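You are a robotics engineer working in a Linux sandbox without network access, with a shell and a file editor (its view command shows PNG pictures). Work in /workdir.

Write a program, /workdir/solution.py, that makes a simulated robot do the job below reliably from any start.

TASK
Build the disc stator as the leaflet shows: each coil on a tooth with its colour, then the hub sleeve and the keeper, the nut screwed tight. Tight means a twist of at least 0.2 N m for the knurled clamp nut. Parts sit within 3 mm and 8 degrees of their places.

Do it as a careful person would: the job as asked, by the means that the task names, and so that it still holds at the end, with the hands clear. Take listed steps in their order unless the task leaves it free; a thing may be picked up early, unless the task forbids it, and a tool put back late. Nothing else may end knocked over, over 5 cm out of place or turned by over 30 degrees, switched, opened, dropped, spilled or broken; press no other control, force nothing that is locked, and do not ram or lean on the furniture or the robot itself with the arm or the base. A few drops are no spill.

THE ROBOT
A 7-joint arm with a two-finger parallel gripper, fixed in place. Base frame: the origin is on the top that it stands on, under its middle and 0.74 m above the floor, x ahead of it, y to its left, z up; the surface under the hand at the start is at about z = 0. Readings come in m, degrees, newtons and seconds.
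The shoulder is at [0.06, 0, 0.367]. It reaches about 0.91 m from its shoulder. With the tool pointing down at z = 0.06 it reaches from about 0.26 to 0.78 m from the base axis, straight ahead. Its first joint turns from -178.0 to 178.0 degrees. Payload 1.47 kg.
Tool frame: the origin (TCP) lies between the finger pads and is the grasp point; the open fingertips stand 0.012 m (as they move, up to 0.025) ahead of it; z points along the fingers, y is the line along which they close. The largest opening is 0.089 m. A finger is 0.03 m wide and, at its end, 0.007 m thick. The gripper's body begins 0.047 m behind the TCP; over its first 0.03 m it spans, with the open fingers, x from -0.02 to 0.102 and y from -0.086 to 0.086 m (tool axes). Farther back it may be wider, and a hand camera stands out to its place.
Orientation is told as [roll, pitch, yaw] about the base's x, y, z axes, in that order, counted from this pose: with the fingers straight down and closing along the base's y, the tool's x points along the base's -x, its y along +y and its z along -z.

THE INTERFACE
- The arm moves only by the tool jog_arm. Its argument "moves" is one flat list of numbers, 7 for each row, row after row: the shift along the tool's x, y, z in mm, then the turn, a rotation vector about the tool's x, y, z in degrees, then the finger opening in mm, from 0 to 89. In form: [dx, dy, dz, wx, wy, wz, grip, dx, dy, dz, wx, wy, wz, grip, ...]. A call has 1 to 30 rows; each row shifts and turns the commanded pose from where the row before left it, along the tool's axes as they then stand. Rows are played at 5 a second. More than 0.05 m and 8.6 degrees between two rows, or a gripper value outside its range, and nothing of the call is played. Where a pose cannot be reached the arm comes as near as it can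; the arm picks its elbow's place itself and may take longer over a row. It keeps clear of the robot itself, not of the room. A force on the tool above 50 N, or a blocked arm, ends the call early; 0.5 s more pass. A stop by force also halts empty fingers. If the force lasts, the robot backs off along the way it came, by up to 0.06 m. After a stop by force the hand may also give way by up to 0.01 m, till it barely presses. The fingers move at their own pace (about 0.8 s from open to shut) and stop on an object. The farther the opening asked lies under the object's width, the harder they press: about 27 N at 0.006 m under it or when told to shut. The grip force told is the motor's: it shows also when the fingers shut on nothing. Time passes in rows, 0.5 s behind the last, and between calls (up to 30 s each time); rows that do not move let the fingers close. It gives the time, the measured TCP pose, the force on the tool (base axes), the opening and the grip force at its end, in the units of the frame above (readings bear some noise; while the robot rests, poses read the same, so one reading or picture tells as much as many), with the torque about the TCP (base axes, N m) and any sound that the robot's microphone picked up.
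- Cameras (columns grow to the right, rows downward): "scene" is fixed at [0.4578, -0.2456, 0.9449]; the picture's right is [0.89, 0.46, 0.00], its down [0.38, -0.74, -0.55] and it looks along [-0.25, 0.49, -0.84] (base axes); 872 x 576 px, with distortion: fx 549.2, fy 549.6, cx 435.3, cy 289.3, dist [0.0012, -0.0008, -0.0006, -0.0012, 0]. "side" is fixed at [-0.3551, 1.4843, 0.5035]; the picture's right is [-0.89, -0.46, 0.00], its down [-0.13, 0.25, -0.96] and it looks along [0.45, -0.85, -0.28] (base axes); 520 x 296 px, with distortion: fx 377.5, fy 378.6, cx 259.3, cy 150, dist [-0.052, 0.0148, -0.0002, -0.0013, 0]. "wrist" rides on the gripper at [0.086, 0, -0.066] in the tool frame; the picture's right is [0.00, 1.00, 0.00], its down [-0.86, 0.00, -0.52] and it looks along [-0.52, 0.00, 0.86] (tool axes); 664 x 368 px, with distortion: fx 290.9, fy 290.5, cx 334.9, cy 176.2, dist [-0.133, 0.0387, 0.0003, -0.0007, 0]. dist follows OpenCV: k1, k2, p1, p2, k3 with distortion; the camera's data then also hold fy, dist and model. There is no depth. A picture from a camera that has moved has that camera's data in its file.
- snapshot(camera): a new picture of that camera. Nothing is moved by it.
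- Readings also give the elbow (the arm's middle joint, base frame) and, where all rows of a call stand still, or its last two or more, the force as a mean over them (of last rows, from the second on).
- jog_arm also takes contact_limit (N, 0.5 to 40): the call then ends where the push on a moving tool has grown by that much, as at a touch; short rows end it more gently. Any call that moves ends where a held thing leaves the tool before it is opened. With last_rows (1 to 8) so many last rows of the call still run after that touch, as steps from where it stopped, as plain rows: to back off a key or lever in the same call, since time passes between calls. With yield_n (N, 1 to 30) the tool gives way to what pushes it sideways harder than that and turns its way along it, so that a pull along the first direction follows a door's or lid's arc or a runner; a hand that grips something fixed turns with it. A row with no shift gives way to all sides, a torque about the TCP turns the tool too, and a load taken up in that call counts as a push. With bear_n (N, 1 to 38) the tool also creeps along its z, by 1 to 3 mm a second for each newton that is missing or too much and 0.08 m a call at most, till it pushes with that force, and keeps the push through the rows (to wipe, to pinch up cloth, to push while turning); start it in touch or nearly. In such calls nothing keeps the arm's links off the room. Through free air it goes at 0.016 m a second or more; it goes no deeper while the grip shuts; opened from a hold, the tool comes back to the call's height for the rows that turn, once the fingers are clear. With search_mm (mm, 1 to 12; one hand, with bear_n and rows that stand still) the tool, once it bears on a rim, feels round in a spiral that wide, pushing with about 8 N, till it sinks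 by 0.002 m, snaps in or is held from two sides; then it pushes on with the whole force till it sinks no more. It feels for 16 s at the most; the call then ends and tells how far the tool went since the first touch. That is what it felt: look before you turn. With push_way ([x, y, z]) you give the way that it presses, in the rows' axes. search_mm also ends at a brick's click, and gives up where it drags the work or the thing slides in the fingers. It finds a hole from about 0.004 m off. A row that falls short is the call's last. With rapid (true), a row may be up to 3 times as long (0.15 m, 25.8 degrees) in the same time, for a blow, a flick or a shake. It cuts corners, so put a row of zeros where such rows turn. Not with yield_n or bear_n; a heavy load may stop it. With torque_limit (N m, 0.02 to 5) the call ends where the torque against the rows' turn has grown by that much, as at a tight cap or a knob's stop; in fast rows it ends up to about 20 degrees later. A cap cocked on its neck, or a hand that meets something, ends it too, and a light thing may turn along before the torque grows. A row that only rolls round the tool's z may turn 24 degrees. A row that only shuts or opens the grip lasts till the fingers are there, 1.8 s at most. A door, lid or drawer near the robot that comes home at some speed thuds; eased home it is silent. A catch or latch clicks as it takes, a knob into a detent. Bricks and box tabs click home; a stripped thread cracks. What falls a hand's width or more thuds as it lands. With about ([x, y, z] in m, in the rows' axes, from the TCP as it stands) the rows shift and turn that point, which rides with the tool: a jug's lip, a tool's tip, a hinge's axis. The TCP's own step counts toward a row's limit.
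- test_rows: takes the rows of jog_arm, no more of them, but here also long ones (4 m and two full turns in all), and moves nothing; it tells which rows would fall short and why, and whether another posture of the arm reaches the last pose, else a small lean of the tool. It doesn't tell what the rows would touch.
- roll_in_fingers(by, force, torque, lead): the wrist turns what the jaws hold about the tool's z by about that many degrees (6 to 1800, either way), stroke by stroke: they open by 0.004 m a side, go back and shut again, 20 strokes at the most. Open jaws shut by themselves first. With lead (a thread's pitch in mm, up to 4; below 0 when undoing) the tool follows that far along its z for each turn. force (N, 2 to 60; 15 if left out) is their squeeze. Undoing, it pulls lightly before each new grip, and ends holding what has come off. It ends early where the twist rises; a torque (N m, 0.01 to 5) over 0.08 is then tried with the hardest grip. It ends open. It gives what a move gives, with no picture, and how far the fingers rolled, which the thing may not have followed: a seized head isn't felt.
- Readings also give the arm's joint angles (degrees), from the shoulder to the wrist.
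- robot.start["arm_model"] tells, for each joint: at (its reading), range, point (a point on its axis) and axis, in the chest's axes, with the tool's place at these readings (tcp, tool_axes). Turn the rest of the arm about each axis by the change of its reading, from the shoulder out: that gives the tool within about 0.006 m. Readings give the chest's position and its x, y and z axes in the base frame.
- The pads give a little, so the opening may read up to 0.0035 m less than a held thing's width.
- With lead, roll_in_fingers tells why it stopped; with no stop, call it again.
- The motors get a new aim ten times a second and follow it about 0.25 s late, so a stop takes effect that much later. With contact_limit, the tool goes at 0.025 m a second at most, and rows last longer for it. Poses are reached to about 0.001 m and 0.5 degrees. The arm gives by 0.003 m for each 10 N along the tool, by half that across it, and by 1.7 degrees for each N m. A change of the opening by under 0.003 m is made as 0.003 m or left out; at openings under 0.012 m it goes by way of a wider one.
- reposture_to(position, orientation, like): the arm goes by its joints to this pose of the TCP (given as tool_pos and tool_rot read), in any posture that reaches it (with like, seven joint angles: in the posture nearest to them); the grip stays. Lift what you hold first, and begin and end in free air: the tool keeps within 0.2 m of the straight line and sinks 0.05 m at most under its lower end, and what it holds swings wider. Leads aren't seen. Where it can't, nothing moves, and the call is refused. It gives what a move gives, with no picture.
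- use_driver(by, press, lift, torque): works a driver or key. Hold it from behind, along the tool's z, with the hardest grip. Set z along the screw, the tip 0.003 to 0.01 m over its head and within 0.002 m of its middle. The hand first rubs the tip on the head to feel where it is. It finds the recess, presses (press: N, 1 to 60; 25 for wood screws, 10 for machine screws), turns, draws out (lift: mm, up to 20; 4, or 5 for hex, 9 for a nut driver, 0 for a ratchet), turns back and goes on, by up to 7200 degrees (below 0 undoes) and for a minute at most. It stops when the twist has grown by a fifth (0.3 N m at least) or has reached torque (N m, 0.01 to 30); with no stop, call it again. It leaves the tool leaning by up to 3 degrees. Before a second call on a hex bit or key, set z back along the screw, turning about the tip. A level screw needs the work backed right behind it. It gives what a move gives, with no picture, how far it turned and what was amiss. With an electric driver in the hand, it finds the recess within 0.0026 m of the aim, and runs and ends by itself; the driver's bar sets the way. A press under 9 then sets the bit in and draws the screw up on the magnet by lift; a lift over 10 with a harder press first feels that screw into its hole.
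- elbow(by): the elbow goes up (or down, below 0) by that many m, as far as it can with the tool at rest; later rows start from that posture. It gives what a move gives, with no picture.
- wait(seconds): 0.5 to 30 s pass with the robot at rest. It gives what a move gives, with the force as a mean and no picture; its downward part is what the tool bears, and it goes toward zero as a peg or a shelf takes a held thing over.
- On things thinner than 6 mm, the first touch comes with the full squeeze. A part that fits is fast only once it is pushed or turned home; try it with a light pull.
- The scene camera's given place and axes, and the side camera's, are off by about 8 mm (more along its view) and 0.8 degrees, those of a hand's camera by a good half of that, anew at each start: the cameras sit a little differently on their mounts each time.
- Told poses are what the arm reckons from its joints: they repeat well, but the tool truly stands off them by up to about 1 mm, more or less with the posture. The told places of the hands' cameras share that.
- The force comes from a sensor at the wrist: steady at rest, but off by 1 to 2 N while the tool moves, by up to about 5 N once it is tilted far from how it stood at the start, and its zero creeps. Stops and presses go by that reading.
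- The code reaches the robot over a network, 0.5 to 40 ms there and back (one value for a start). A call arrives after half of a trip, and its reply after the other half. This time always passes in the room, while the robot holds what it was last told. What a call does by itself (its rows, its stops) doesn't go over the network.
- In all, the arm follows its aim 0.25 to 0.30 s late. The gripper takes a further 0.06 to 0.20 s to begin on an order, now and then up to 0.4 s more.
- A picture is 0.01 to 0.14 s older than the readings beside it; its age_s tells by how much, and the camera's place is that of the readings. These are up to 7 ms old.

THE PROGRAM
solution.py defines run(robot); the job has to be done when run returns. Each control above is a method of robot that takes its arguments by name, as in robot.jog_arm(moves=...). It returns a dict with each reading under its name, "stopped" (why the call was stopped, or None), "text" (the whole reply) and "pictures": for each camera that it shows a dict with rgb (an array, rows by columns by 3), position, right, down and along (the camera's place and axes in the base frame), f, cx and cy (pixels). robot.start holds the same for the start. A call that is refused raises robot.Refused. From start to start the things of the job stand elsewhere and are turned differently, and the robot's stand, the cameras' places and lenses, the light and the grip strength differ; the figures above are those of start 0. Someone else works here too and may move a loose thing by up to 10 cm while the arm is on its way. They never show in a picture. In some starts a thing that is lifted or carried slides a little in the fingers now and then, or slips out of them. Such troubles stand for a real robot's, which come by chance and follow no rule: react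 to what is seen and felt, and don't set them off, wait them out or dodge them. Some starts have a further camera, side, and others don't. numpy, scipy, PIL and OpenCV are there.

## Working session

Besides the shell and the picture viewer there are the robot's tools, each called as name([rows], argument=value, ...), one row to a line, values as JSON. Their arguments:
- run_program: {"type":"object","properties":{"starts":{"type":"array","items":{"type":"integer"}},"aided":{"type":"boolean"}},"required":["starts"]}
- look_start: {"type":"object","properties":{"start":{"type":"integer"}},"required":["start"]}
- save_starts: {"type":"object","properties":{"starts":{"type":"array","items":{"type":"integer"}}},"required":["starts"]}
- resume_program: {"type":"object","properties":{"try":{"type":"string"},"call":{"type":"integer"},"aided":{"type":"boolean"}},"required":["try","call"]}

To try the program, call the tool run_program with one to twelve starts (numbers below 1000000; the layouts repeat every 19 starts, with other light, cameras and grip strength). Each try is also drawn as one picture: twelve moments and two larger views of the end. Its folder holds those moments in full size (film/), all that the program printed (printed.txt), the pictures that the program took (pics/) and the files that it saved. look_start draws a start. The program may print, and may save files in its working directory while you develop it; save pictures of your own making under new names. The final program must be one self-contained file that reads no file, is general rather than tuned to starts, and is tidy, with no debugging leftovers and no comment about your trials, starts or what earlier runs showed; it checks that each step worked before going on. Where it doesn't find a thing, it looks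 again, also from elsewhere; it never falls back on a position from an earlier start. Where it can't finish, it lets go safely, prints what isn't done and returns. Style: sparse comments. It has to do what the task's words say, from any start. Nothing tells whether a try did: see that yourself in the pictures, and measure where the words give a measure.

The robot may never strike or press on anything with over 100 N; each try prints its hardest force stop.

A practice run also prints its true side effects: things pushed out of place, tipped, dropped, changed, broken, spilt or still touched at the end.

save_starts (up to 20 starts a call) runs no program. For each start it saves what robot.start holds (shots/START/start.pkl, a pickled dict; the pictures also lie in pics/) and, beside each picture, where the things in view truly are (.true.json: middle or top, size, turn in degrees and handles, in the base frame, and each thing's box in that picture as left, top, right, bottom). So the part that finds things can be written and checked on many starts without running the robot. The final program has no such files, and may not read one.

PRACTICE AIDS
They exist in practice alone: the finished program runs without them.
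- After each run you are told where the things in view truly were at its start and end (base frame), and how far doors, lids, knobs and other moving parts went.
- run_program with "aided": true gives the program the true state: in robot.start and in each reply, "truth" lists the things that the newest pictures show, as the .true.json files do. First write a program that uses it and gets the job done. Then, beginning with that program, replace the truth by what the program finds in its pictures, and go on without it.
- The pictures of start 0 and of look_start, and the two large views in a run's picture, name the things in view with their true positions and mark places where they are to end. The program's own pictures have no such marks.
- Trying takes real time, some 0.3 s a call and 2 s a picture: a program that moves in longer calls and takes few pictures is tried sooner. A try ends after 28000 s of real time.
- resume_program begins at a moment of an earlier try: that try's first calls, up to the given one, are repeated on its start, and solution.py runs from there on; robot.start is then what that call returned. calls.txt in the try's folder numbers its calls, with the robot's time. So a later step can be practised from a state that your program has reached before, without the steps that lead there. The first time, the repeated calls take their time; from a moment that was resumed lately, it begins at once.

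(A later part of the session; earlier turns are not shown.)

```bash
cd /workdir/dev; for r in 025_start148 026_start167 028_start1020 028_start161 028_start185 028_start1023; do echo == $r; sed -n '2,/^cal/p' ../runs/$r/dev.txt | cut -c1-120 | uniq -c;  grep -o "disc q [0-9.]*" ../runs/$r/dev.txt | awk '{printf "%s ",$3}'; echo; done; grep -c "no route" ../runs/02[68]*/dev.txt
```

```text
== 025_start148
      1   elbow [ 26. -30.  26.  13.  75.] [ 40. -27.  15.   7.  74.] 
      1   elbow [158. -18. -36. -40.  10.] [158. -18. -36. -40.  10.] 
      4   no route
      1   elbow [158. -18. -36. -40.  10.] [158. -18. -36. -40.  10.] 
      4   no route
      1   elbow [158. -18. -36. -40.  10.] [158. -18. -36. -40.  10.] 
      3   no route
      1   short row 1, 2 (row 1: the arm would meet the robot's body; short by 0.045 m and 4.0 degrees; another posture of the
      1   elbow [158. -18. -36. -40.  10.] [158. -18. -36. -40.  10.] 
      3   no route
      1   short row 1 (row 1: the arm would meet the robot's body; short by 0.02 m and 0.0 degrees; another posture of the arm
      1   elbow [158. -18. -36. -40.  10.] [158. -18. -36. -40.  10.] 
      3   no route
      1   short row 1 (row 1: the arm would meet the robot's body; short by 0.02 m and 0.0 degrees; another posture of the arm
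      1   elbow [158. -18. -36. -40.  10.] [158. -18. -36. -40.  10.] 
      3   no route
      1   short row 1 (row 1: the arm would meet the robot's body; short by 0.02 m and 0.0 degrees; another posture of the arm
      1   elbow [158. -18. -36. -40.  10.] [158. -18. -36. -40.  10.] 
      4   no route
      1   elbow [158. -18. -36. -40.  10.] [158. -18. -36. -40.  10.] 
      4   no route
      1   elbow [158. -18. -36. -40.  10.] [158. -18. -36. -40.  10.] 
      4   no route
      1   elbow [158. -18. -36. -40.  10.] [158. -18. -36. -40.  10.] 
      4   no route
      1   elbow [158. -18. -36. -40.  10.] [158. -18. -36. -40.  10.] 
      4   no route
      1   elbow [158. -18. -36. -40.  10.] [158. -18. -36. -40.  10.] 
      4   no route
      1   elbow [158. -18. -36. -40.  10.] [158. -18. -36. -40.  10.] 
      4   no route
      1   elbow [158. -18. -36. -40.  10.] [158. -18. -36. -40.  10.] 
      3   no route
      1   short row 1, 11 (row 1: the arm would meet the robot's body; short by 0.02 m and 0.0 degrees; another posture of the
      1   elbow [158. -18. -36. -40.  10.] [158. -18. -36. -40.  10.] 
      4   no route
      1   elbow [158. -18. -36. -40.  10.] [158. -18. -36. -40.  10.] 
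      4   no route
      1   elbow [158. -18. -36. -40.  10.] [158. -18. -36. -40.  10.] 
      4   no route
      1   elbow [158. -18. -36. -40.  10.] [158. -18. -36. -40.  10.] 
      4   no route
      1   elbow [158. -18. -36. -40.  10.] [158. -18. -36. -40.  10.] 
      4   no route
      1   elbow [158. -18. -36. -40.  10.] [158. -18. -36. -40.  10.] 
      3   no route
      1   short row 1 (row 1: the arm would meet the robot's body; short by 0.02 m and 0.0 degrees; another posture of the arm
      1   elbow [158. -18. -36. -40.  10.] [158. -18. -36. -40.  10.] 
      4   no route
      1   elbow [158. -18. -36. -40.  10.] [158. -18. -36. -40.  10.] 
      3   no route
      1   short row 1 (row 1: the arm would meet the robot's body; short by 0.02 m and 0.0 degrees; another posture of the arm
      1   elbow [158. -18. -36. -40.  10.] [158. -18. -36. -40.  10.] 
      3   no route
      1 cal 3 [ 1.7  3.7  1.5  0.   2.9 -1.8] 0.16 [0.351  0.0836 0.0496] ybrybrybr
1.00 1.00 0.33 0.97 1.00 1.00 1.00 1.00 1.00 1.00 1.00 0.99 1.00 
== 026_start167
      1   elbow [175. -21. -49. -54.  13.] [175. -21. -50. -54.  13.] 
      1   straighten [142.  -0. -51. 110.  -1.  70.   0.] [141.   0. -51. 109.   0.  71.  -0.] 
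      1   straighten [ 84. -10. -87. 120. -12.  61.   9.] [  7.  -0. -14. 120.  -0.  60.   0.] 
      1 cal 8 [-1.5 -2.8  2.8  4.9  0.2 -0.8] 0.26 [0.3499 0.0852 0.0489] ybrybrybr
1.00 1.00 0.97 1.00 1.00 1.00 1.00 0.99 1.00 1.00 0.96 1.00 
== 028_start1020
      8   no route
      1   elbow [ 8. -9. 52. 24. 18.] [ 8. -9. 52. 24. 18.] 
      1   straighten [-14.   0.  17. 140.  -0.  40.   0.] [-14.   0.  17. 140.  -0.  40.   0.] 
      1   elbow [ 21. -31.  35.  29.  38.] [ 27. -29.  28.  22.  36.] 
      1 cal 5 [ -5.3  -4.5   2.  -14.6  14.1 -13.8] 0.20 [0.2301 0.1836 0.1752] ybrybrybr
1.00 1.00 1.00 1.00 1.00 0.87 1.00 1.00 0.00 0.00 1.00 1.00 1.00 1.00 1.00 
== 028_start161
      1   elbow [-70. -34.  27.  20.  51.] [-62. -32.  20.  15.  50.] 
      1   elbow [ -3. -34.  28.  21.  52.] [  6. -32.  21.  15.  50.] 
      1   elbow [ 10. -16.  21.  24.   7.] [ 10. -16.  21.  24.   7.] 
      1   elbow [ 46. -35.  22.  37.  12.] [ 46. -35.  21.  37.  12.] 
      1   elbow [ 32. -34.  27.  20.  51.] [ 41. -32.  19.  14.  50.] 
      1   elbow [ 63. -35.  30.  23.  52.] [ 68. -34.  26.  20.  51.] 
      1   elbow [ 72. -17.  27.  30.   9.] [ 72. -17.  27.  30.   8.] 
      1   straighten [ 56.  -0.  34. 110.   1.  70.  -0.] [ 56.  -0.  34. 110.  -0.  70.  -0.] 
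      1   elbow [-26.  19. -34.  20.  32.] [-54.  16.  -7.   4.  30.] 
      1   elbow [-33.  25. -24.  19.  31.] [-33.  25. -24.  19.  31.] 
      1 cal 9 [ 4.3  6.4  1.2  9.8 -0.6  6. ] 0.23 [ 0.2792 -0.4025  0.3198] brybrybry
1.00 0.99 1.00 1.00 1.00 1.00 1.00 1.00 0.00 0.00 1.00 1.00 1.00 
== 028_start185
      1   elbow [-76. -26.  54.  22.  76.] [-56. -18.  39.  12.  73.] 
      1   elbow [-41. -39.  22.  14.  78.] [-31. -37.  15.   9.  76.] 
      2   no route
      1   elbow [-48. -34. -29. -22.  52.] [-57. -32. -21. -16.  50.] 
      1   elbow [-61. -16. -21. -24.   8.] [-61. -16. -22. -24.   8.] 
      1   elbow [-87. -17. -31. -33.   8.] [-87. -17. -31. -33.   8.] 
      1   straighten [-44.  -0.  10. 110.   0.  70.  -0.] [-44.  -0.  10. 110.   0.  70.  -0.] 
      1 cal 7 [-1.   1.7 -2.8 -8.2 -5.1  5.9] 0.20 [ 0.4464 -0.2594  0.5804] brybrybry
1.00 1.00 0.97 1.00 1.00 1.00 1.00 1.00 0.00 0.00 1.00 1.00 1.00 
== 028_start1023
      5   no route
      1   elbow [-31.   7.  21.  -6.  25.] [-31.   7.  21.  -6.  25.] 
      1 cal 6 [ 2.5 -3.1  2.3  0.   4.4 -0.3] 0.17 [ 0.4529 -0.0637  0.4382] ybrybrybr
1.00 1.00 1.00 0.98 1.00 1.00 1.00 1.00 1.00 1.00 1.00 1.00 1.00 
../runs/026_start1014/dev.txt:0
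../runs/026_start1015/dev.txt:0
../runs/026_start1016/dev.txt:0
../runs/026_start1017/dev.txt:0
../runs/026_start1018/dev.txt:0
../runs/026_start1019/dev.txt:0
../runs/026_start166/dev.txt:1
../runs/026_start167/dev.txt:0
../runs/028_start1020/dev.txt:8
../runs/028_start1021/dev.txt:3
../runs/028_start1022/dev.txt:21
../runs/028_start1023/dev.txt:5
../runs/028_start1024/dev.txt:0
../runs/028_start161/dev.txt:0
../runs/028_start163/dev.txt:0
../runs/028_start185/dev.txt:2
../runs/028_start204/dev.txt:0
```

```bash
cd /workdir; ls; ls src dev | head -150; wc -l src/*.py; cat dev/build.sh; cat dev/ed.py
```

```text
__pycache__
dev
pics
runs
shots
solution.py
src
start0
v
dev:
base.py
build.sh
cal0.npy
cal7.npy
cal7b.npy
cam.py
cases.py
core.py
e1.py
e10.py
e11.py
e12.py
e13.py
e14.py
e15.py
e16.py
e2.py
e3.py
e4.py
e5.py
e6.py
e7.py
e70.py
e8.py
e9.py
ed.py
fk.py
jt.py
lib.py
ls.py
mkcases.py
replay.py
sh.py
sheet.py
src_021
src_025
src_026
summ.py
t1.py
t2.py
t3.py
t4.py
t5.py
t6.py
t7.py
t8.py
t9.py
u1.py
u2.py
u3.py
u4.py
v1.py
v2.py
v3.py
v4.py
v5.py
v6.py
v7.py
v8.py
v9.py
w1.py
w10.py
w11.py
w12.py
w13.py
w14.py
w15.py
w16.py
w2.py
w3.py
w4.py
w5.py
w6.py
w7.py
w8.py
w9.py
x1.py
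x10.py
x11.py
x12.py
x13.py
x14.py
x15.py
x16.py
x17.py
x18.py
x19.py
x2.py
x20.py
x21.py
x22.py
x23.py
x24.py
x3.py
x30.py
x31.py
x32.py
x33.py
x34.py
x35.py
x36.py
x37.py
x38.py
x39.py
x4.py
x40.py
x5.py
x6.py
x7.py
x8.py
x9.py

src:
a_head.py
b_arm.py
c_view.py
c_w_find.py
c_x_fallen.py
d_room.py
e_grasp.py
f_job.py
g_run.py
y_drop.py
y_probe.py
z_hook.py
   294 src/a_head.py
    89 src/b_arm.py
   109 src/c_view.py
   186 src/c_w_find.py
   132 src/c_x_fallen.py
   230 src/d_room.py
   100 src/e_grasp.py
   768 src/f_job.py
    14 src/g_run.py
    31 src/y_drop.py
     8 src/y_probe.py
    33 src/z_hook.py
  1994 total
#!/bin/bash
cd /workdir/src; cat [a-g]_*.py $1 z_hook.py > ../solution.py; python3 -m py_compile ../solution.py && wc -l ../solution.py
import os; os.chdir('/workdir/src')
def sub(f,a,b,n=1):
    s=open(f).read(); assert s.count(a)>=1,(f,a); open(f,'w').write(s.replace(a,b) if n==0 else s.replace(a,b,n))
def between(f,a,b,new):
    s=open(f).read(); i=s.index(a); j=s.index(b,i) if b else len(s); open(f,'w').write(s[:i]+new+s[j:])
```

```bash
cd /workdir/src; cat a_head.py b_arm.py
```

```text
"""Builds the disc stator: nine coils by colour, the hub sleeve, the keeper and the clamp nut."""
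import heapq
from contextlib import suppress
from dataclasses import dataclass
from functools import lru_cache
from itertools import product

import cv2
import numpy as np
from scipy.ndimage import gaussian_filter1d, median_filter
from scipy.optimize import least_squares
from scipy.spatial.transform import Rotation

rad = np.radians
norm = np.linalg.norm
FLIP = np.diag([1.0, -1.0, -1.0])

# The robot
SHOULDER = np.array([0.06, 0.0, 0.367])
UPPER_ARM, FOREARM, WRIST_BACK, WRIST_ASIDE = 0.2977, 0.3512, 0.247, 0.076
PLATE = np.array([[-0.135, -0.135, 0.075], [0.14, 0.215, 0.10]])
PILLARS = [(0.0, 0.0, 0.12, 0.075), (0.06, 0.0, 0.068, 0.42),
           (-0.10, 0.17, 0.027, 2.0), (-0.10, 0.17, 0.043, 0.115)]  # x, y, radius, top
MAX_TWIST = rad(150)
CAMERA = np.array([0.086, 0.0, -0.066])
UPRIGHT = [(0.477, 0.37), (0.464, 0.31), (0.44, 0.252), (0.408, 0.20), (0.367, 0.155)]  # reach, height at joint 2 = 0

# The things; each one's frame lies in the middle of its underside
LEAFLET_WIDTH, LEAFLET_DEPTH, LEAFLET_RIDGE, LEAFLET_TOP = 0.42, 0.193, 0.153, 0.265
DISC_RADIUS, DISC_FLOOR, TOOTH_TOP, STUD_TOP = 0.085, 0.012, 0.0358, 0.058
TOOTH_CIRCLE, DOT_CIRCLE, DOT_RADIUS = 0.0595, 0.0634, 0.0075
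TOOTH_ANGLES = rad(40.0) * np.arange(9)
COIL_HOLE = np.array([[-0.0145, -0.0075], [0.0145, -0.01807], [0.0145, 0.01807], [-0.0145, 0.0075]])
COIL_RIM, COIL_WALL = 0.00514, 0.0065
NUT_PITCH, COLLAR_RADIUS, COLLAR_HEIGHT = 0.00125, 0.009, 0.004
COLOURS = ("red", "yellow", "blue")


@dataclass(frozen=True)
class Kind:
    name: str
    count: int
    height: float
    radius: float
    seat: float
    width: float
    face: float = 0.0
    bore: float = 0.0

    @property
    def coil(self):
        return self.name in COLOURS


COILS = [Kind(colour, 3, 0.020, 0.030, DISC_FLOOR, 0.042) for colour in COLOURS]
SLEEVE = Kind("sleeve", 1, 0.020, 0.014, DISC_FLOOR, 0.028, 0.0137, 0.0054)
KEEPER = Kind("keeper", 1, 0.018, 0.0425, 0.032, 0.0334, 0.0167, 0.0046)
NUT = Kind("nut", 1, 0.016, 0.014, 0.050, 0.0275, 0.0135, 0.0046)
KINDS = COILS + [SLEEVE, KEEPER, NUT]


@dataclass(eq=False)
class Part:
    kind: Kind
    pose: np.ndarray
    score: float = 0.0
    staged: bool = False
    fallen: bool = False

    @property
    def middle(self):
        return self.pose[:3, 3] + self.pose[:3, 2] * self.kind.height / 2


class Trouble(Exception):
    """A step went wrong and may be tried again."""


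class Lost(Trouble):
    """A part cannot be found anywhere."""


# ---------------------------------------------------------------- frames

def frame(position=(0.0, 0.0, 0.0), rotation=None):
    pose = np.eye(4)
    pose[:3, 3] = position
    if rotation is not None:
        pose[:3, :3] = rotation
    return pose


def turn(vector):
    return cv2.Rodrigues(np.asarray(vector, float))[0]


def flat(x, y, yaw=0.0, z=0.0):
    return frame((x, y, z), turn((0, 0, yaw)))


def nudge(six):
    return frame(six[:3], turn(six[3:]))


def as_six(pose):
    return np.r_[pose[:3, 3], Rotation.from_matrix(pose[:3, :3]).as_rotvec()]


def inverse(pose):
    return frame(-pose[:3, 3] @ pose[:3, :3], pose[:3, :3].T)


def place(pose, points):
    return points @ np.swapaxes(pose[..., :3, :3], -1, -2) + pose[..., None, :3, 3]


def raised(pose, by):
    return frame((0, 0, by)) @ pose


def backed(tool, by):
    """A tool pose drawn back as straight upward as can be done without moving along the fingers' closing line."""
    way = (0, 0, 1) - tool[2, 1] * tool[:3, 1]
    return frame(by * way / norm(way)) @ tool


def yaw_of(pose):
    return np.arctan2(pose[1, 0], pose[0, 0])


def tilt_of(pose):
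    return np.arccos(min(1.0, abs(pose[2, 2])))


def apart(a, b):
    return norm(a[:2, 3] - b[:2, 3])


def wrap(angle):
    return (angle + np.pi) % (2 * np.pi) - np.pi


def ring(radius, z=0.0, count=24):
    angles = np.linspace(0, 2 * np.pi, count, endpoint=False)
    return np.c_[radius * np.cos(angles), radius * np.sin(angles), np.full(count, z)]


def pose_at(polar):
    """Tool poses from rows of (bearing, reach, height, twist, lean outward, lean sideways)."""
    bearing, reach, height, twist, outward, sideways = np.atleast_2d(polar).T
    zero = np.zeros_like(bearing)
    rotation = (Rotation.from_rotvec(np.c_[zero, zero, bearing])
                * Rotation.from_rotvec(np.c_[sideways, -outward, zero])
                * Rotation.from_rotvec(np.c_[zero, zero, -twist]))
    poses = np.tile(np.eye(4), (len(bearing), 1, 1))
    poses[:, :3, :3] = rotation.as_matrix() @ FLIP
    poses[:, :3, 3] = np.c_[SHOULDER[0] + reach * np.cos(bearing), reach * np.sin(bearing), height]
    return poses


def polar_of(pose):
    x, y = pose[:2, 3] - SHOULDER[:2]
    bearing = np.arctan2(y, x)
    rotation = turn((0, 0, -bearing)) @ pose[:3, :3] @ FLIP
    lean = np.array([-rotation[1, 2], rotation[0, 2], 0.0])
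    lean *= np.arccos(np.clip(rotation[2, 2], -1, 1)) / max(norm(lean), 1e-9)
    twist = -yaw_of(turn(-lean) @ rotation)
    return np.array([bearing, np.hypot(x, y), pose[2, 3], twist, -lean[1], lean[0]])


def sweep(a, b, step=0.04, angle=rad(8)):
    """Poses along the straight line between two polar poses, both ends included."""
    change = np.subtract(b, a)
    length = norm([change[0] * max(a[1], b[1]), change[1], change[2]])
    turning = abs(change[0] - change[3]) + norm(change[4:]) + abs(change[0]) * max(norm(a[4:]), norm(b[4:]))
    return pose_at(np.linspace(a, b, int(max(length / step, turning / angle)) + 2))


# ---------------------------------------------------------------- shapes

def tip_ahead(opening):
    return np.interp(opening, [0, 0.028, 0.042, 0.055, 0.070, 0.089],
                     [0.0243, 0.0248, 0.0237, 0.0219, 0.0184, 0.0121])


def finger_blocks(opening):
    """One finger as stacked sections of (z, half width, inner y, outer y) in tool axes."""
    tip, half = tip_ahead(opening), opening / 2
    knuckle = np.interp(opening, [0, 0.036, 0.056, 0.089], [0.058, 0.069, 0.076, 0.087])
    level = np.interp(opening, [0.036, 0.056, 0.089], [-0.052, -0.058, -0.075])
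    return [((tip, 0.015, half, half + 0.008), (tip - 0.030, 0.015, half, half + 0.013)),
            ((tip - 0.030, 0.016, half, half + 0.015), (tip - 0.052, 0.018, half, half + 0.023)),
            ((tip - 0.052, 0.016, half, half + 0.023), (level, 0.008, 0.02, knuckle)),
            ((level, 0.008, 0.02, knuckle), (-0.10, 0.008, 0.02, 0.055))]


def shell(low, high, spacing):
    """Points on the skin between two rectangles, each given as (z, x0, x1, y0, y1)."""
    def steps(length):
        return np.linspace(0, 1, int(np.ceil(abs(length) / spacing)) + 1)

    points = []
    levels = steps(high[0] - low[0])
    for share in levels:
        z, x0, x1, y0, y1 = np.add(low, share * np.subtract(high, low))
        u, v = np.meshgrid(steps(x1 - x0), steps(y1 - y0))
        keep = (u % 1 == 0) | (v % 1 == 0) | (share == 0)
        points.append(np.c_[x0 + u[keep] * (x1 - x0), y0 + v[keep] * (y1 - y0), np.full(keep.sum(), z)])
    return np.vstack(points)


@lru_cache(maxsize=None)
def hand_points(opening_mm):
    finger = np.vstack([shell((a[0], -a[1], *a[1:]), (b[0], -b[1], *b[1:]), spacing)
                        for (a, b), spacing in zip(finger_blocks(opening_mm / 1000), (0.008, 0.013, 0.02, 0.02))])
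    body = [((-0.047, -0.020, 0.020, -0.052, 0.052), (-0.075, -0.024, 0.024, -0.052, 0.052), 0.013),
            ((-0.090, -0.032, 0.032, -0.052, 0.052), (-0.155, -0.038, 0.038, -0.048, 0.048), 0.022),
            ((-0.086, -0.055, -0.032, -0.022, 0.022), (-0.124, -0.055, -0.032, -0.022, 0.022), 0.016),
            ((-0.068, 0.077, 0.111, -0.014, 0.014), (-0.104, 0.077, 0.111, -0.014, 0.014), 0.018),
            ((-0.105, 0.060, 0.095, -0.010, 0.010), (-0.135, 0.037, 0.050, -0.010, 0.010), 0.020)]
    return np.vstack([finger, finger * (1, -1, 1), ring(0.05, -0.17, 16), ring(0.042, -0.20, 12)]
                     + [shell(*block) for block in body])


def coil_edge(offset, z, count=8, inset=0.1):
    """Points along the four sides of a coil's hole, moved outward, and their normals."""
    points, normals = [], []
    for a, b in zip(COIL_HOLE, np.roll(COIL_HOLE, -1, 0)):
        outward = np.array([b[1] - a[1], a[0] - b[0]]) / norm(b - a)
        for share in np.linspace(inset, 1 - inset, count):
            points.append([*(a + share * (b - a) + offset * outward), z])
            normals.append([*outward, 0.0])
    return np.array(points), np.array(normals)


COIL_SIDES = coil_edge(0.0, 0.0, 1, 0.5)


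def beyond_hole(points):
    """How far points in a coil's frame lie outside of its hole."""
    middles, normals = COIL_SIDES
    return (points[..., :2] @ normals[:, :2].T - (middles * normals).sum(1)).max(-1)


@lru_cache(maxsize=None)
def outline(kind):
    if kind.coil:
        return np.vstack([coil_edge(COIL_WALL, z, 4, 0.0)[0] for z in (0.0, kind.height)])
    return np.vstack([ring(kind.radius, 0.0, 16), ring(kind.radius, 0.003, 16), ring(kind.face, kind.height, 16)])


def part_distance(part, points):
    local = place(inverse(part.pose), points)
    kind, radial, z = part.kind, norm(local[:, :2], axis=1), local[:, 2]
    if kind.coil:
        return np.maximum.reduce([beyond_hole(local) - COIL_WALL, radial - kind.radius, z - kind.height, -z])
    foot, hub = np.maximum(radial - kind.radius, z - 0.004), np.maximum(radial - kind.face, z - kind.height)
    return np.maximum(np.minimum(foot, hub), -z)


def parts_distance(parts, points):
    """Distance to the nearest of these parts; infinite where none is near."""
    distance = np.full(len(points), np.inf)
    low = np.flatnonzero(points[:, 2] < 0.06 + max((part.pose[2, 3] for part in parts), default=0.0))
    for part in parts:
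        near = low[norm(points[low, :2] - part.pose[:2, 3], axis=1) < 0.08]
        distance[near] = np.minimum(distance[near], part_distance(part, points[near]))
    return distance


def disc_distance(disc, points):
    """Distance to the bare disc: its plate, teeth and stud."""
    x, y, z = place(inverse(disc), points).T
    radial, angle = np.hypot(x, y), (np.arctan2(y, x) + rad(20)) % rad(40) - rad(20)
    tooth = beyond_hole(np.c_[radial * np.cos(angle) - TOOTH_CIRCLE, radial * np.sin(angle)])
    return np.minimum.reduce([np.maximum(radial - DISC_RADIUS, z - DISC_FLOOR), np.maximum(tooth, z - TOOTH_TOP),
                              np.maximum(radial - 0.004, z - STUD_TOP)])


def arm_balls(poses):
    """Middles of balls that cover wrist and forearm, the elbow, taken to be up, and the shoulder-wrist span."""
    along = poses[:, :3, 2]
    neck = poses[:, :3, 3] - WRIST_BACK * along
    inward = (SHOULDER - neck) * (1, 1, 0)
    inward -= along * (inward * along).sum(1, keepdims=True)
    wrist = neck + WRIST_ASIDE * inward / norm(inward, axis=1, keepdims=True)
    span = norm(wrist - SHOULDER, axis=1, keepdims=True)
    line = (wrist - SHOULDER) / span
    up = (0, 0, 1) - line * line[:, 2:]
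    foot = (span ** 2 + UPPER_ARM ** 2 - FOREARM ** 2) / (2 * span)
    rise = np.sqrt(np.maximum(UPPER_ARM ** 2 - foot ** 2, 0))
    elbow = SHOULDER + foot * line + rise * up / norm(up, axis=1, keepdims=True)
    balls = [neck, (neck + wrist) / 2] + [wrist + share * (elbow - wrist) for share in (0, 0.15, 0.3, 0.5, 0.7)]
    return np.stack(balls, 1), elbow, span[:, 0]


# ---------------------------------------------------------------- the arm

class Arm:
    def __init__(self, robot):
        self.robot = robot
        self.opening = 0.089
        self.wary = False
        self.read(robot.start)

    def read(self, reply):
        self.reply = reply
        rotation = Rotation.from_euler("xyz", reply["tool_rot"], degrees=True).as_matrix()
        self.pose = frame(reply["tool_pos"], rotation @ np.diag([-1.0, 1.0, -1.0]))
        self.width = reply["grip_width"]
        return reply

    def rows(self, poses, opening):
        rows = []
        for a, b in zip(poses, poses[1:]):
            six = as_six(inverse(a) @ b)
            rows += [*(1000 * six[:3]), *np.degrees(six[3:]), 1000 * opening]
        return [float(value) for value in rows]

    def follow(self, poses, **options):
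        """Goes from where the tool is through these poses; tells why it stopped, if it did."""
        for first in range(0, len(poses), 30):
            rows = self.rows([self.pose, *poses[first:first + 30]], self.opening)
            stopped = self.read(self.robot.jog_arm(moves=rows, **options))["stopped"]
            if stopped:
                return stopped
        return None

    def line(self, goal, step=0.03, **options):
        six = as_six(inverse(self.pose) @ goal)
        count = int(max(norm(six[:3]) / step, norm(six[3:]) / rad(8))) + 1
        return self.follow([self.pose @ nudge(six * (i + 1) / count) for i in range(count)], **options)

    def swing(self, polar):
        """Goes to a polar pose; once it has met something unforeseen, it does so slowly and stops at a touch."""
        return self.follow(sweep(polar_of(self.pose), polar)[1:], **({"contact_limit": 12} if self.wary else {}))

    def grip(self, opening):
        self.opening = opening
        self.read(self.robot.jog_arm(moves=[0, 0, 0, 0, 0, 0, 1000 * opening]))

    def screw(self, down, angle, step=rad(8), **options):
        """Moves along and about the tool's z from the commanded pose, which under load is not the measured one."""
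        count = max(1, int(np.ceil(abs(angle) / step)))
        row = [0, 0, 1000 * down / count, 0, 0, float(np.degrees(angle)) / count, 1000 * self.opening]
        return self.read(self.robot.jog_arm(moves=row * count, **options))["stopped"]

    def shortfall(self, poses, opening):
        return self.robot.test_rows(moves=self.rows([self.pose, *poses], opening)).get("would fall short")

    def unfold(self):
        """Rises from the start pose, untwists the wrist and draws in."""
        self.line(raised(self.pose, max(0.0, 0.38 - self.pose[2, 3])), step=0.04)
        bearing, reach, height, twist = polar_of(self.pose)[:4]
        self.swing([bearing, min(reach, 0.42), height, twist, 0, 0])
        self.screw(0.0, -rad(self.reply["joint angles"][6]), rad(15))
        self.raise_elbow()
        if self.skew > rad(45):
            self.swing([bearing, *UPRIGHT[0], 0, 0, 0])
            self.straighten()
        self.swing([bearing, 0.30, height, 0, 0, 0])

    def raise_elbow(self):
        if self.skew > rad(20):
            before = np.round(self.reply["joint angles"])  # DEV
            with suppress(self.robot.Refused):
                self.read(self.robot.elbow(by=0.3))
            print("  elbow", before[[0, 1, 2, 4, 5]], np.round(self.reply["joint angles"])[[0, 1, 2, 4, 5]], self.reply["stopped"] or "")  # DEV

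    def straighten(self):
        """Brings the joints to mid-range; with the upper arm upright the tool hardly stirs in that."""
        bearing, joints = float(np.degrees(polar_of(self.pose)[0])), self.reply["joint angles"]
        if self.skew > rad(10):
            with suppress(self.robot.Refused):
                self.read(self.robot.reposture_to(position=self.pose[:3, 3].tolist(), orientation=[0, 0, bearing % 360 - 180],
                                                  like=[bearing, 0, 0, joints[3], 0, 180 - joints[3], 0]))
            print("  straighten", np.round(joints), np.round(self.reply["joint angles"]), self.reply["stopped"] or "")  # DEV

    @property
    def skew(self):
        """How far elbow or forearm have wandered from mid-range."""
        joints = self.reply["joint angles"]
        return rad(max(abs(joints[2]), abs(joints[4]) - 45))
```

```bash
cd /workdir/src; cat f_job.py | head -420
```

```text
# ---------------------------------------------------------------- the job

LIFT = 0.03
GAP = 0.014
HOVER = 0.015
SETTLED = np.array([0.02, 0.02, 0.0005, 0.002, 0.002, 0.5])
GRIPPED = np.array([0.003, 0.003, 0.001, 0.015, 0.015, 0.15])
SLID = np.array([0.004, 0.004, 0.004, 0.06, 0.06, 0.15])
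SEATED = np.array([0.001, 0.001, 0.01, 0.05, 0.05, 0.03])


class Job:
    def __init__(self, robot):
        self.robot, self.arm, self.camera, self.room = robot, Arm(robot), Camera(), Room()
        self.views = []
        self.teeth = [None] * 9
        self.refused = []
        self.leads = []
        self.dropped = set()
        self.adopted = []
        self.kind = self.held = self.grasp = None
        self.shortfall = None
        self.came_from = self.arm.pose

    # ------------------------------------------------------------ moving and looking

    def look(self):
        picture = self.robot.snapshot(camera="wrist")["pictures"]["wrist"]
        return View(self.camera, picture, self.arm.pose, self.arm.width)

    def scan(self):
        self.views.append(self.look())
        self.room.carve(self.views[-1])
        return self.views[-1]

    def travel(self, goal, opening=None, then=(), insist=False):
        """Moves the tool, by way of a fresh posture if the hand is empty and the present one does not serve.

        To insist is to try a posture in which the shoulder trails behind, too."""
        arm, bearing = self.arm, polar_of(goal)[0]
        stands = [np.clip(bearing, rad(-120), rad(90))]
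        if insist:
            stands.insert(int(abs(bearing) < rad(100)), stands[0] - np.copysign(rad(60), bearing))
        arm.raise_elbow()
        if self.kind is None:
            here = polar_of(arm.pose)[0]
            if arm.skew > rad(45 if abs(bearing - here) < rad(90) else 25):
                self.straighten(here)
            if abs(bearing - here) > rad(150):
                self.straighten((here + bearing) / 2)
            if arm.skew + 0.4 * abs(bearing - polar_of(arm.pose)[0]) > rad(50):
                self.straighten(stands.pop(0))
        while not self.move(goal, opening, then):
            if self.kind is not None or not stands or "another posture" not in (self.shortfall or ""):
                return False
            self.straighten(stands.pop(0))
        return True

    def straighten(self, bearing):
        """Renews the arm's posture in free air near this bearing."""
        bearing = np.clip(bearing, rad(-120), rad(90))
        poses = pose_at([[bearing + shift, *stand, 0, 0, 0] for shift in rad([0, -25, 25, -50, 50]) for stand in UPRIGHT])
        poses = poses[self.room.clearance(poses, hand(self.arm.width)) > 0.04][:3]
        if any(map(self.move, poses)) or len(poses) and self.move(self.came_from) and any(map(self.move, poses)):
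            self.arm.straighten()

    def move(self, goal, opening=None, then=()):
        """Takes the tool to a pose round all obstacles, provided that it can go on to the poses in then."""
        arm = self.arm
        opening = arm.width if opening is None else opening
        points = hand(max(opening, arm.width), self.kind, self.held)
        route = self.room.route(polar_of(arm.pose), polar_of(goal), points, self.kind is not None)
        if route is None:
            print("  no route")  # DEV
            self.shortfall = None
            return False
        legs = zip([polar_of(arm.pose), *route], route)
        poses = [pose for a, b in legs for pose in sweep(a, b, 0.25, rad(50))[1:]]
        self.shortfall = arm.shortfall((poses + list(then))[:30], opening)
        if self.shortfall:
            print("  short", self.shortfall[:110])  # DEV
            return False
        if self.kind is None:
            arm.opening = opening
        self.came_from = arm.pose
        for node in route:
            before = polar_of(arm.pose)
            stopped = arm.swing(node)
            self.check_grip()
            if stopped or norm(arm.pose[:3, 3] - pose_at(node)[0, :3, 3]) > 0.01:
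                arm.wary |= any(word in (stopped or "") for word in ("force", "blocked"))
                arm.swing(before)
                self.refused.append(goal)
                raise Trouble(f"the arm stopped on its way ({stopped})")
        return True

    def check_grip(self):
        if self.kind is not None and self.arm.width < self.arm.opening + 0.004:
            kind, self.kind, self.held = self.kind, None, None
            self.leads.append(self.arm.pose[:2, 3])
            self.dropped.add(kind)
            raise Trouble(f"the {kind.name} part slipped out of the fingers")

    def look_at(self, point, distance, twist=None):
        """Takes a picture of a point from about this distance, with the wrist near the given twist."""
        twist = np.clip(polar_of(self.arm.pose)[3], -2, 2) if twist is None else twist
        bearing = polar_of(frame(point))[0]
        options = []
        for change in rad([0, 25, -25, 50, -50, 90, -90, 130, -130]):
            for lean in rad([0, 20, -20, 40]):
                for further in (0.0, 0.04, 0.09, 0.16, 0.24):
                    pose = pose_at([bearing, 0, 0, twist + change, lean, 0])[0]
                    sight = pose[:3, :3] @ (-0.37, 0, 0.93) * (distance + further)
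                    pose[:3, 3] = point - sight - pose[:3, :3] @ CAMERA
                    options.append((abs(change) + 2 * abs(lean) + 8 * further, pose, sight))
        tries = 0
        for _, pose, sight in sorted(options, key=lambda option: option[0]):
            ray = point - np.linspace(0.2, 1, 20)[:, None] * sight
            if (pose[2, 3] > 0.08 and abs(polar_of(pose)[3]) < rad(135) and self.room.distance(ray, None).min() > 0.008
                    and self.room.clearance(pose, hand(0.07))[0] > 0.02):
                if self.travel(pose, 0.07):
                    return self.scan()
                tries += 1
                if tries == 4:
                    break
        return None

    # ------------------------------------------------------------ getting to know the table

    def survey(self, shift=0.0):
        """Sweeps the arm round at a height, looking down and outward, as far as the table goes."""
        stands = [[(0.36, 0.32, 12), (0.30, 0.38, 15), (0.22, 0.40, 18)],
                  [(0.50, 0.36, 42), (0.43, 0.38, 45), (0.35, 0.42, 48)]]

        def visit(bearing):
            count = len(self.views)
            for choices in stands:
                for reach, height, lean in choices:
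                    pose = pose_at([bearing, reach, height, 0, rad(lean), 0])[0]
                    if self.room.clearance(pose, hand(0.089))[0] > 0.03 and self.travel(pose, 0.089):
                        self.scan()
                        break
            stands.reverse()
            if len(self.views) > count or self.room.leaflet is None:
                self.room.find_leaflet()
            return len(self.views) > count

        home = polar_of(self.arm.pose)[0] + shift
        visit(home)
        for side in (1, -1) if home > 0 else (-1, 1):
            for bearing in home + side * rad(34) * np.arange(1, 8):
                spots = pose_at([[bearing, reach, 0, 0, 0, 0] for reach in np.linspace(0.22, 0.6, 20)])[:, :3, 3]
                if abs(bearing) > rad(135) or self.room.table[self.room.index(spots)].mean() < 0.1 or not visit(bearing):
                    break

    def calibrate(self):
        """Finds the disc, and from several views of its dots the camera's true mount and the teeth's colours."""
        sightings = [(view, find_disc(view)) for view in self.views]
        disc = max((found for _, found in sightings), key=lambda found: found.quality)
        if disc.quality < 0.45:
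            raise Trouble("the disc is not in sight")
        disc = self.room.disc = flat(*disc.pose[:2, 3], yaw_of(disc.pose))
        self.room.excuse(disc, DISC_RADIUS + 0.03)
        for twist, distance in ((0, 0.17), (110, 0.15), (40, 0.21), (-40, 0.14), (-110, 0.18)):
            view = self.look_at(disc[:3, 3] + (0, 0, TOOTH_TOP), distance, rad(twist))
            if view is not None:
                sightings.append((view, find_disc(view, disc, 0.12)))
        last = next(found.pose for _, found in reversed(sightings) if found.quality > 0.45)
        disc = flat(*last[:2, 3], yaw_of(last))
        sightings = [(view, fit_disc(view, same_turn(found.pose, disc), LOOSE)) for view, found in sightings
                     if found.quality > 0.45 and apart(found.pose, disc) < 0.02]
        spread = np.r_[[0.005] * 3, [0.01] * 3, 1.0, 1.0, 1.0]

        def misfits(x):
            pose = disc @ flat(*x[6:])
            return np.concatenate([misfit(view, found.edges, pose, view.told @ nudge(x[:6])) * found.edges[3]
                                   for view, found in sightings] + [x / spread])

        start = least_squares(misfits, np.zeros(9), x_scale=1e-3).x
        result = least_squares(misfits, start, x_scale=1e-3, loss="cauchy", f_scale=0.7)
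        self.camera.error = nudge(result.x[:6])
        self.room.disc = disc @ flat(*result.x[6:])
        colours = sum(dot_colours(view, self.room.disc) for view, _ in sightings)
        self.teeth = [COLOURS[i] for i in colours.argmax(1)]
        print("cal", len(sightings), np.round(result.x[:6] * 1000, 1), "%.2f" % np.median(abs(result.fun)), np.round(as_six(self.room.disc), 4)[[0, 1, 5]], "".join(t[0] for t in self.teeth))  # DEV
        if any(self.teeth.count(colour) != 3 for colour in COLOURS):
            raise Trouble("the teeth's colours are unclear")

    def redraw(self):
        """Draws the map anew from all views, with the calibrated camera."""
        self.room.free[:] = self.room.table[:] = False
        for view in self.views:
            self.room.carve(view)
        self.room.find_leaflet()
        self.room.excuse(self.room.disc, DISC_RADIUS + 0.03)

    def take_stock(self, views):
        """Adds the loose parts seen in these views to the known ones, as far as some are missing."""
        seen = [part for view in views for kind in KINDS if self.missing(kind) for part in find_parts(view, kind)]
        for part in sorted(seen, key=lambda part: -part.score):
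            if part.score > (0.62 if part.kind is SLEEVE else 0.45) and self.missing(part.kind) and self.is_new(part):
                self.room.parts.append(part)
                self.room.excuse(part.pose, part.kind.radius + 0.02)

    def is_new(self, found, but=None):
        return (apart(found.pose, self.room.disc) > DISC_RADIUS and norm(found.pose[:2, 3]) < 0.95
                and all(apart(found.pose, part.pose) > 0.025 for part in self.room.parts if part is not but))

    def unexplained(self):
        """Spots of the table within reach that no picture has shown bare, those most like a lone thing first."""
        room = self.room
        ground = np.dstack([room.cells, np.full(room.SIZE, 0.01)])
        hidden = cv2.morphologyEx((~room.free[0]).astype(np.uint8), cv2.MORPH_OPEN, np.ones((4, 4), np.uint8)) > 0
        away = norm(room.cells - room.disc[:2, 3], axis=2)
        hidden &= ~over_plate(room.cells, -0.02) & (norm(room.cells, axis=2) < 0.88) & (away < 0.7)
        if room.leaflet is not None:
            hidden &= room.leaflet_distance(ground) > 0.005
        lone, spots = cv2.blur(room.table.astype(np.float32), (21, 21)) * hidden * np.minimum(1, 2.2 - 2.5 * away), []
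        while lone.max() > 0.2 and len(spots) < 12:
            spots.append(room.cells[np.unravel_index(lone.argmax(), lone.shape)])
            lone[norm(room.cells - spots[-1], axis=2) < 0.09] = 0
        return spots

    def inspect(self, kind, spot, stands):
        """Looks at a spot from these (distance, twist) stands for as long as such a part is missing."""
        count = len(self.views)
        for distance, twist in stands:
            if self.missing(kind) and self.look_at(spot, distance, twist):
                self.take_stock(self.views[-1:])
                print("  search", kind.name, np.round(spot, 2), self.missing(kind))  # DEV
        return self.views[count:]

    def search(self, kind):
        """Looks for a part where one was last; if none is known, all round, then at what the map leaves open."""
        def unknown():
            return self.missing(kind) == self.left(kind) > 0

        doubtful = []
        while self.leads:
            spot = self.leads.pop()
            views = self.inspect(kind, np.r_[spot, 0.02], ((0.20, None), (0.38, rad(60)), (0.28, rad(-60))))
            doubtful += self.find_fallen(kind, views, spot, 0.3)
        if unknown():
            count = len(self.views)
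            self.survey(rad(17))
            self.take_stock(self.views[count:])
            doubtful += self.find_fallen(kind, self.views[count:], self.room.disc[:2, 3], 0.65)
        if unknown() and doubtful:
            self.adopt(max(doubtful, key=lambda part: part.score))
        for spot in self.unexplained() if unknown() else ():
            self.inspect(kind, np.r_[spot, 0.02], ((0.20, None),))
        if unknown():
            raise Lost(f"a {kind.name} part is nowhere to be seen")

    def find_fallen(self, kind, views, near, within):
        """Looks for a part that lies on its side, leans on something or rests on the disc; returns doubtful finds."""
        if not views or not self.missing(kind):
            return []
        if not any(map(self.measure_disc, views)):
            self.find_disc_again()

        def merit(part):
            on_disc = apart(part.pose, self.room.disc) < DISC_RADIUS + 0.01 and kind is not KEEPER
            tried = sum(norm(part.middle - other) < 0.01 for other in self.adopted)
            return part.score - 0.2 * on_disc - 0.1 * tried

        evidence, doubtful, visited = Evidence(views, kind, self.room), [], []
        for rough in sorted(map(evidence.best, evidence.spots(near, within)), key=merit, reverse=True):
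            print("  rough %.2f" % rough.score, np.round(rough.middle, 3), "%.0f" % np.degrees(tilt_of(rough.pose)))  # DEV
            if merit(rough) < 0.2 or len(visited) == 3 or any(norm(rough.middle - spot) < 0.02 for spot in visited):
                continue
            visited.append(rough.middle)
            views = self.inspect(kind, rough.middle, [(0.12, twist) for twist in rad([-115, 0, 115])])
            if views and self.missing(kind):
                close = Evidence(views, kind, self.room)
                part = max((close.best(rough.middle, seed) for seed in range(3)), key=lambda part: part.score)
                print("> fallen", kind.name, "%.2f" % part.score, np.round(part.middle, 3), "%.0f" % np.degrees(np.arccos(part.pose[2, 2])), self.arm.reply["time_s"])  # DEV
                part.score = merit(part)
                if part.score > 0.53:
                    self.adopt(part)
                elif part.score > 0.2:
                    doubtful.append(part)
            if not self.missing(kind):
                break
        return doubtful

    def adopt(self, part):
        """Takes note of a fallen part, which may have dropped right onto its seat."""
        room, kind = self.room, part.kind
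        self.adopted.append(part.middle)
        for slot in self.free_teeth(kind) if kind.coil else [0.0]:
            error = inverse(room.seat(kind, slot)) @ part.pose
            if norm(error[:2, 3]) < 0.003 and error[2, 3] < (0.012 if kind is NUT else 0.004) and tilt_of(error) < rad(8):
                if kind is not NUT:
                    self.confirm(kind, slot)
                room.fitted.append((kind, slot))
                return
        if not kind.coil:
            toward = np.array([0, 0, 1.0]) if tilt_of(part.pose) > rad(45) else room.disc[:3, 3] - part.middle
            part.pose = part.pose @ flat(0, 0, np.arctan2(toward @ part.pose[:3, 1], toward @ part.pose[:3, 0]))
        room.parts.append(part)
        room.excuse(part.pose, kind.radius + 0.02, levels=2)

    def free_teeth(self, kind):
        return [tooth for tooth in range(9) if self.teeth[tooth] == kind.name and (kind, tooth) not in self.room.fitted]

    def left(self, kind):
        return kind.count - sum(other is kind for other, _ in self.room.fitted)

    def missing(self, kind):
        return self.left(kind) - sum(part.kind is kind for part in self.room.parts)

    # ------------------------------------------------------------ planning

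    @staticmethod
    def let_go_height(kind, grasp):
        """How far above its seat a part is let go: fingers that would not fit between the teeth stay over them."""
        lowest = place(grasp.pose, hand(grasp.width))[:, 2].min()
        return 0.0 if grasp.plain else TOOTH_TOP + 0.001 - lowest - kind.seat

    def pick_strain(self, part, grasp, pose=None):
        pose = (part.pose if pose is None else pose) @ grasp.pose
        if (abs(polar_of(pose)[3]) > MAX_TWIST or self.was_refused(pose) or pose[2, 2] > -0.5 or abs(pose[2, 1]) > 0.7
                or place(pose, hand(grasp.width + GAP))[:, 2].min() < 0.002):
            return np.inf, None
        poses = np.array([backed(pose, LIFT * share) for share in (0, 0.5, 1)])
        daring = 0.002 if part and part.fallen else 0.0
        options = []
        for gap, extra in ((GAP, 0.0), (0.008, 0.4), (0.005, 0.8)):
            room = self.room.clearance(poses, hand(grasp.width + gap), disc="fine", skip=part).min()
            options.append((strain(pose, room + daring) + extra, grasp.width + gap))
            if not -0.008 < room < 0.012:
                break
        return min(options)

    def put_strain(self, kind, grasp, slot):
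        pose = raised(self.room.seat(kind, slot), self.let_go_height(kind, grasp)) @ grasp.pose
        if abs(polar_of(pose)[3]) > MAX_TWIST or self.was_refused(pose):
            return np.inf
        top = self.entry(kind) + 0.012 + grasp.pose[2, 3] - pose[2, 3]
        poses = np.array([raised(pose, top * share) for share in (0, 0.5, 1)])
        fallen = next((part for part in self.room.parts if part.fallen), None)
        room = self.room.clearance(poses, hand(grasp.width + 0.008, kind, inverse(grasp.pose)), disc=None, skip=fallen).min()
        return strain(pose, room) + grasp.awkward + 5 * self.room.hidden(poses[-1], place(self.room.disc, DOTS))

    @staticmethod
    def entry(kind):
        return TOOTH_TOP if kind.coil else STUD_TOP

    def was_refused(self, pose):
        return any(apart(pose, other) < 0.012 and norm(as_six(inverse(other) @ pose)[3:]) < 0.1 for other in self.refused)

    def plan_puts(self, kind):
        """For each grasp that serves to fit a part, its cost and the best slot."""
        if kind.coil:
            return {grasp: min((self.put_strain(kind, grasp, slot), slot) for slot in self.free_teeth(kind))
                    for grasp in grasps(kind) if tilt_of(grasp.pose) < rad(35)}
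        upright = [grasp for grasp in grasps(kind) if grasp.plain]
        cost, angle = min((self.put_strain(kind, upright[0], angle), angle) for angle in rad(np.arange(0, 360, 15)))
        return {grasp: (cost, angle + yaw_of(upright[0].pose) - yaw_of(grasp.pose)) for grasp in upright}

    def plan_pick(self, parts, puts):
        """The best (part, grasp, opening, slot), if any; the slot is None if the part has to be taken anew first."""
        best, easiest = (np.inf,), min(cost for cost, _ in puts.values())
        for part in parts:
            for grasp in sorted(grasps(part.kind) + tight_grasps(part.kind), key=lambda grasp: grasp.awkward):
                cost, slot = (np.inf, None) if part.fallen else puts.get(grasp, (np.inf, None))
                detour = easiest + 1.2 + 0.4 * grasp.awkward + 3 * part.staged + 1.5 * (grasp.awkward > 1.4)
                cost, slot = (cost, slot) if cost <= detour else (detour, None)
                cost += 0.3 * apart(part.pose, self.arm.pose)
                if cost < best[0]:
                    extra, opening = self.pick_strain(part, grasp)
                    if extra < np.inf:
                        rest = resting(part.kind, grasp)
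                        extra += np.inf if rest is None or rest[2, 2] < -0.5 else 7 * (1 - rest[2, 2])
                    if cost + extra < best[0]:
                        best = (cost + extra, part, grasp, opening, slot)
        return best[1:]

    # ------------------------------------------------------------ handling

    def pick(self, part, grasp, opening):
        arm, kind = self.arm, part.kind
        if not part.fallen and not shows_top(backed(part.pose @ grasp.pose, LIFT), part):
            self.recheck(part, self.look_at(part.pose[:3, 3], 0.15), 0.004)
        goal = part.pose @ grasp.pose
        if not self.travel(backed(goal, LIFT), opening, [goal], insist=True):
            self.refused.append(goal)
            raise Trouble(f"the arm cannot get at the {kind.name} part that way")
        if shows_top(arm.pose, part):
            self.recheck(part, self.look(), 0.008)
        goal = part.pose @ grasp.pose
        arm.line(backed(goal, LIFT - 0.005))
        try:
            if arm.line(goal, step=0.01, contact_limit=6):
                self.forget(part)
                raise Trouble(f"the fingers met something at the {kind.name} part")
            if shows_top(arm.pose, part):
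                self.recheck(part, self.look(), 0.0035, sure=True)
            held = inverse(arm.pose) @ part.pose
            held[1, 3] = inverse(grasp.pose)[1, 3]
            arm.grip(kind.width - 0.012)
            print(" pick", kind.name, np.round(part.pose[:2, 3], 3), "%.0f/%.1f" % (np.degrees(tilt_of(grasp.pose)), grasp.awkward), "w", arm.width, "J7", arm.reply["joint angles"][6], "t", arm.reply["time_s"])  # DEV
            if not kind.width - 0.004 < arm.width < grasp.width + 0.004:
                arm.grip(opening)
                self.forget(part)
                raise Trouble(f"the fingers did not close properly on the {kind.name} part")
            self.room.parts.remove(part)
            self.kind, self.held, self.grasp = kind, held, grasp
        finally:
            arm.line(backed(arm.pose, LIFT))
        self.check_grip()

    def forget(self, part):
        self.room.parts.remove(part)
        self.leads.append(part.pose[:2, 3])

    def recheck(self, part, view, tolerance, sure=False):
```

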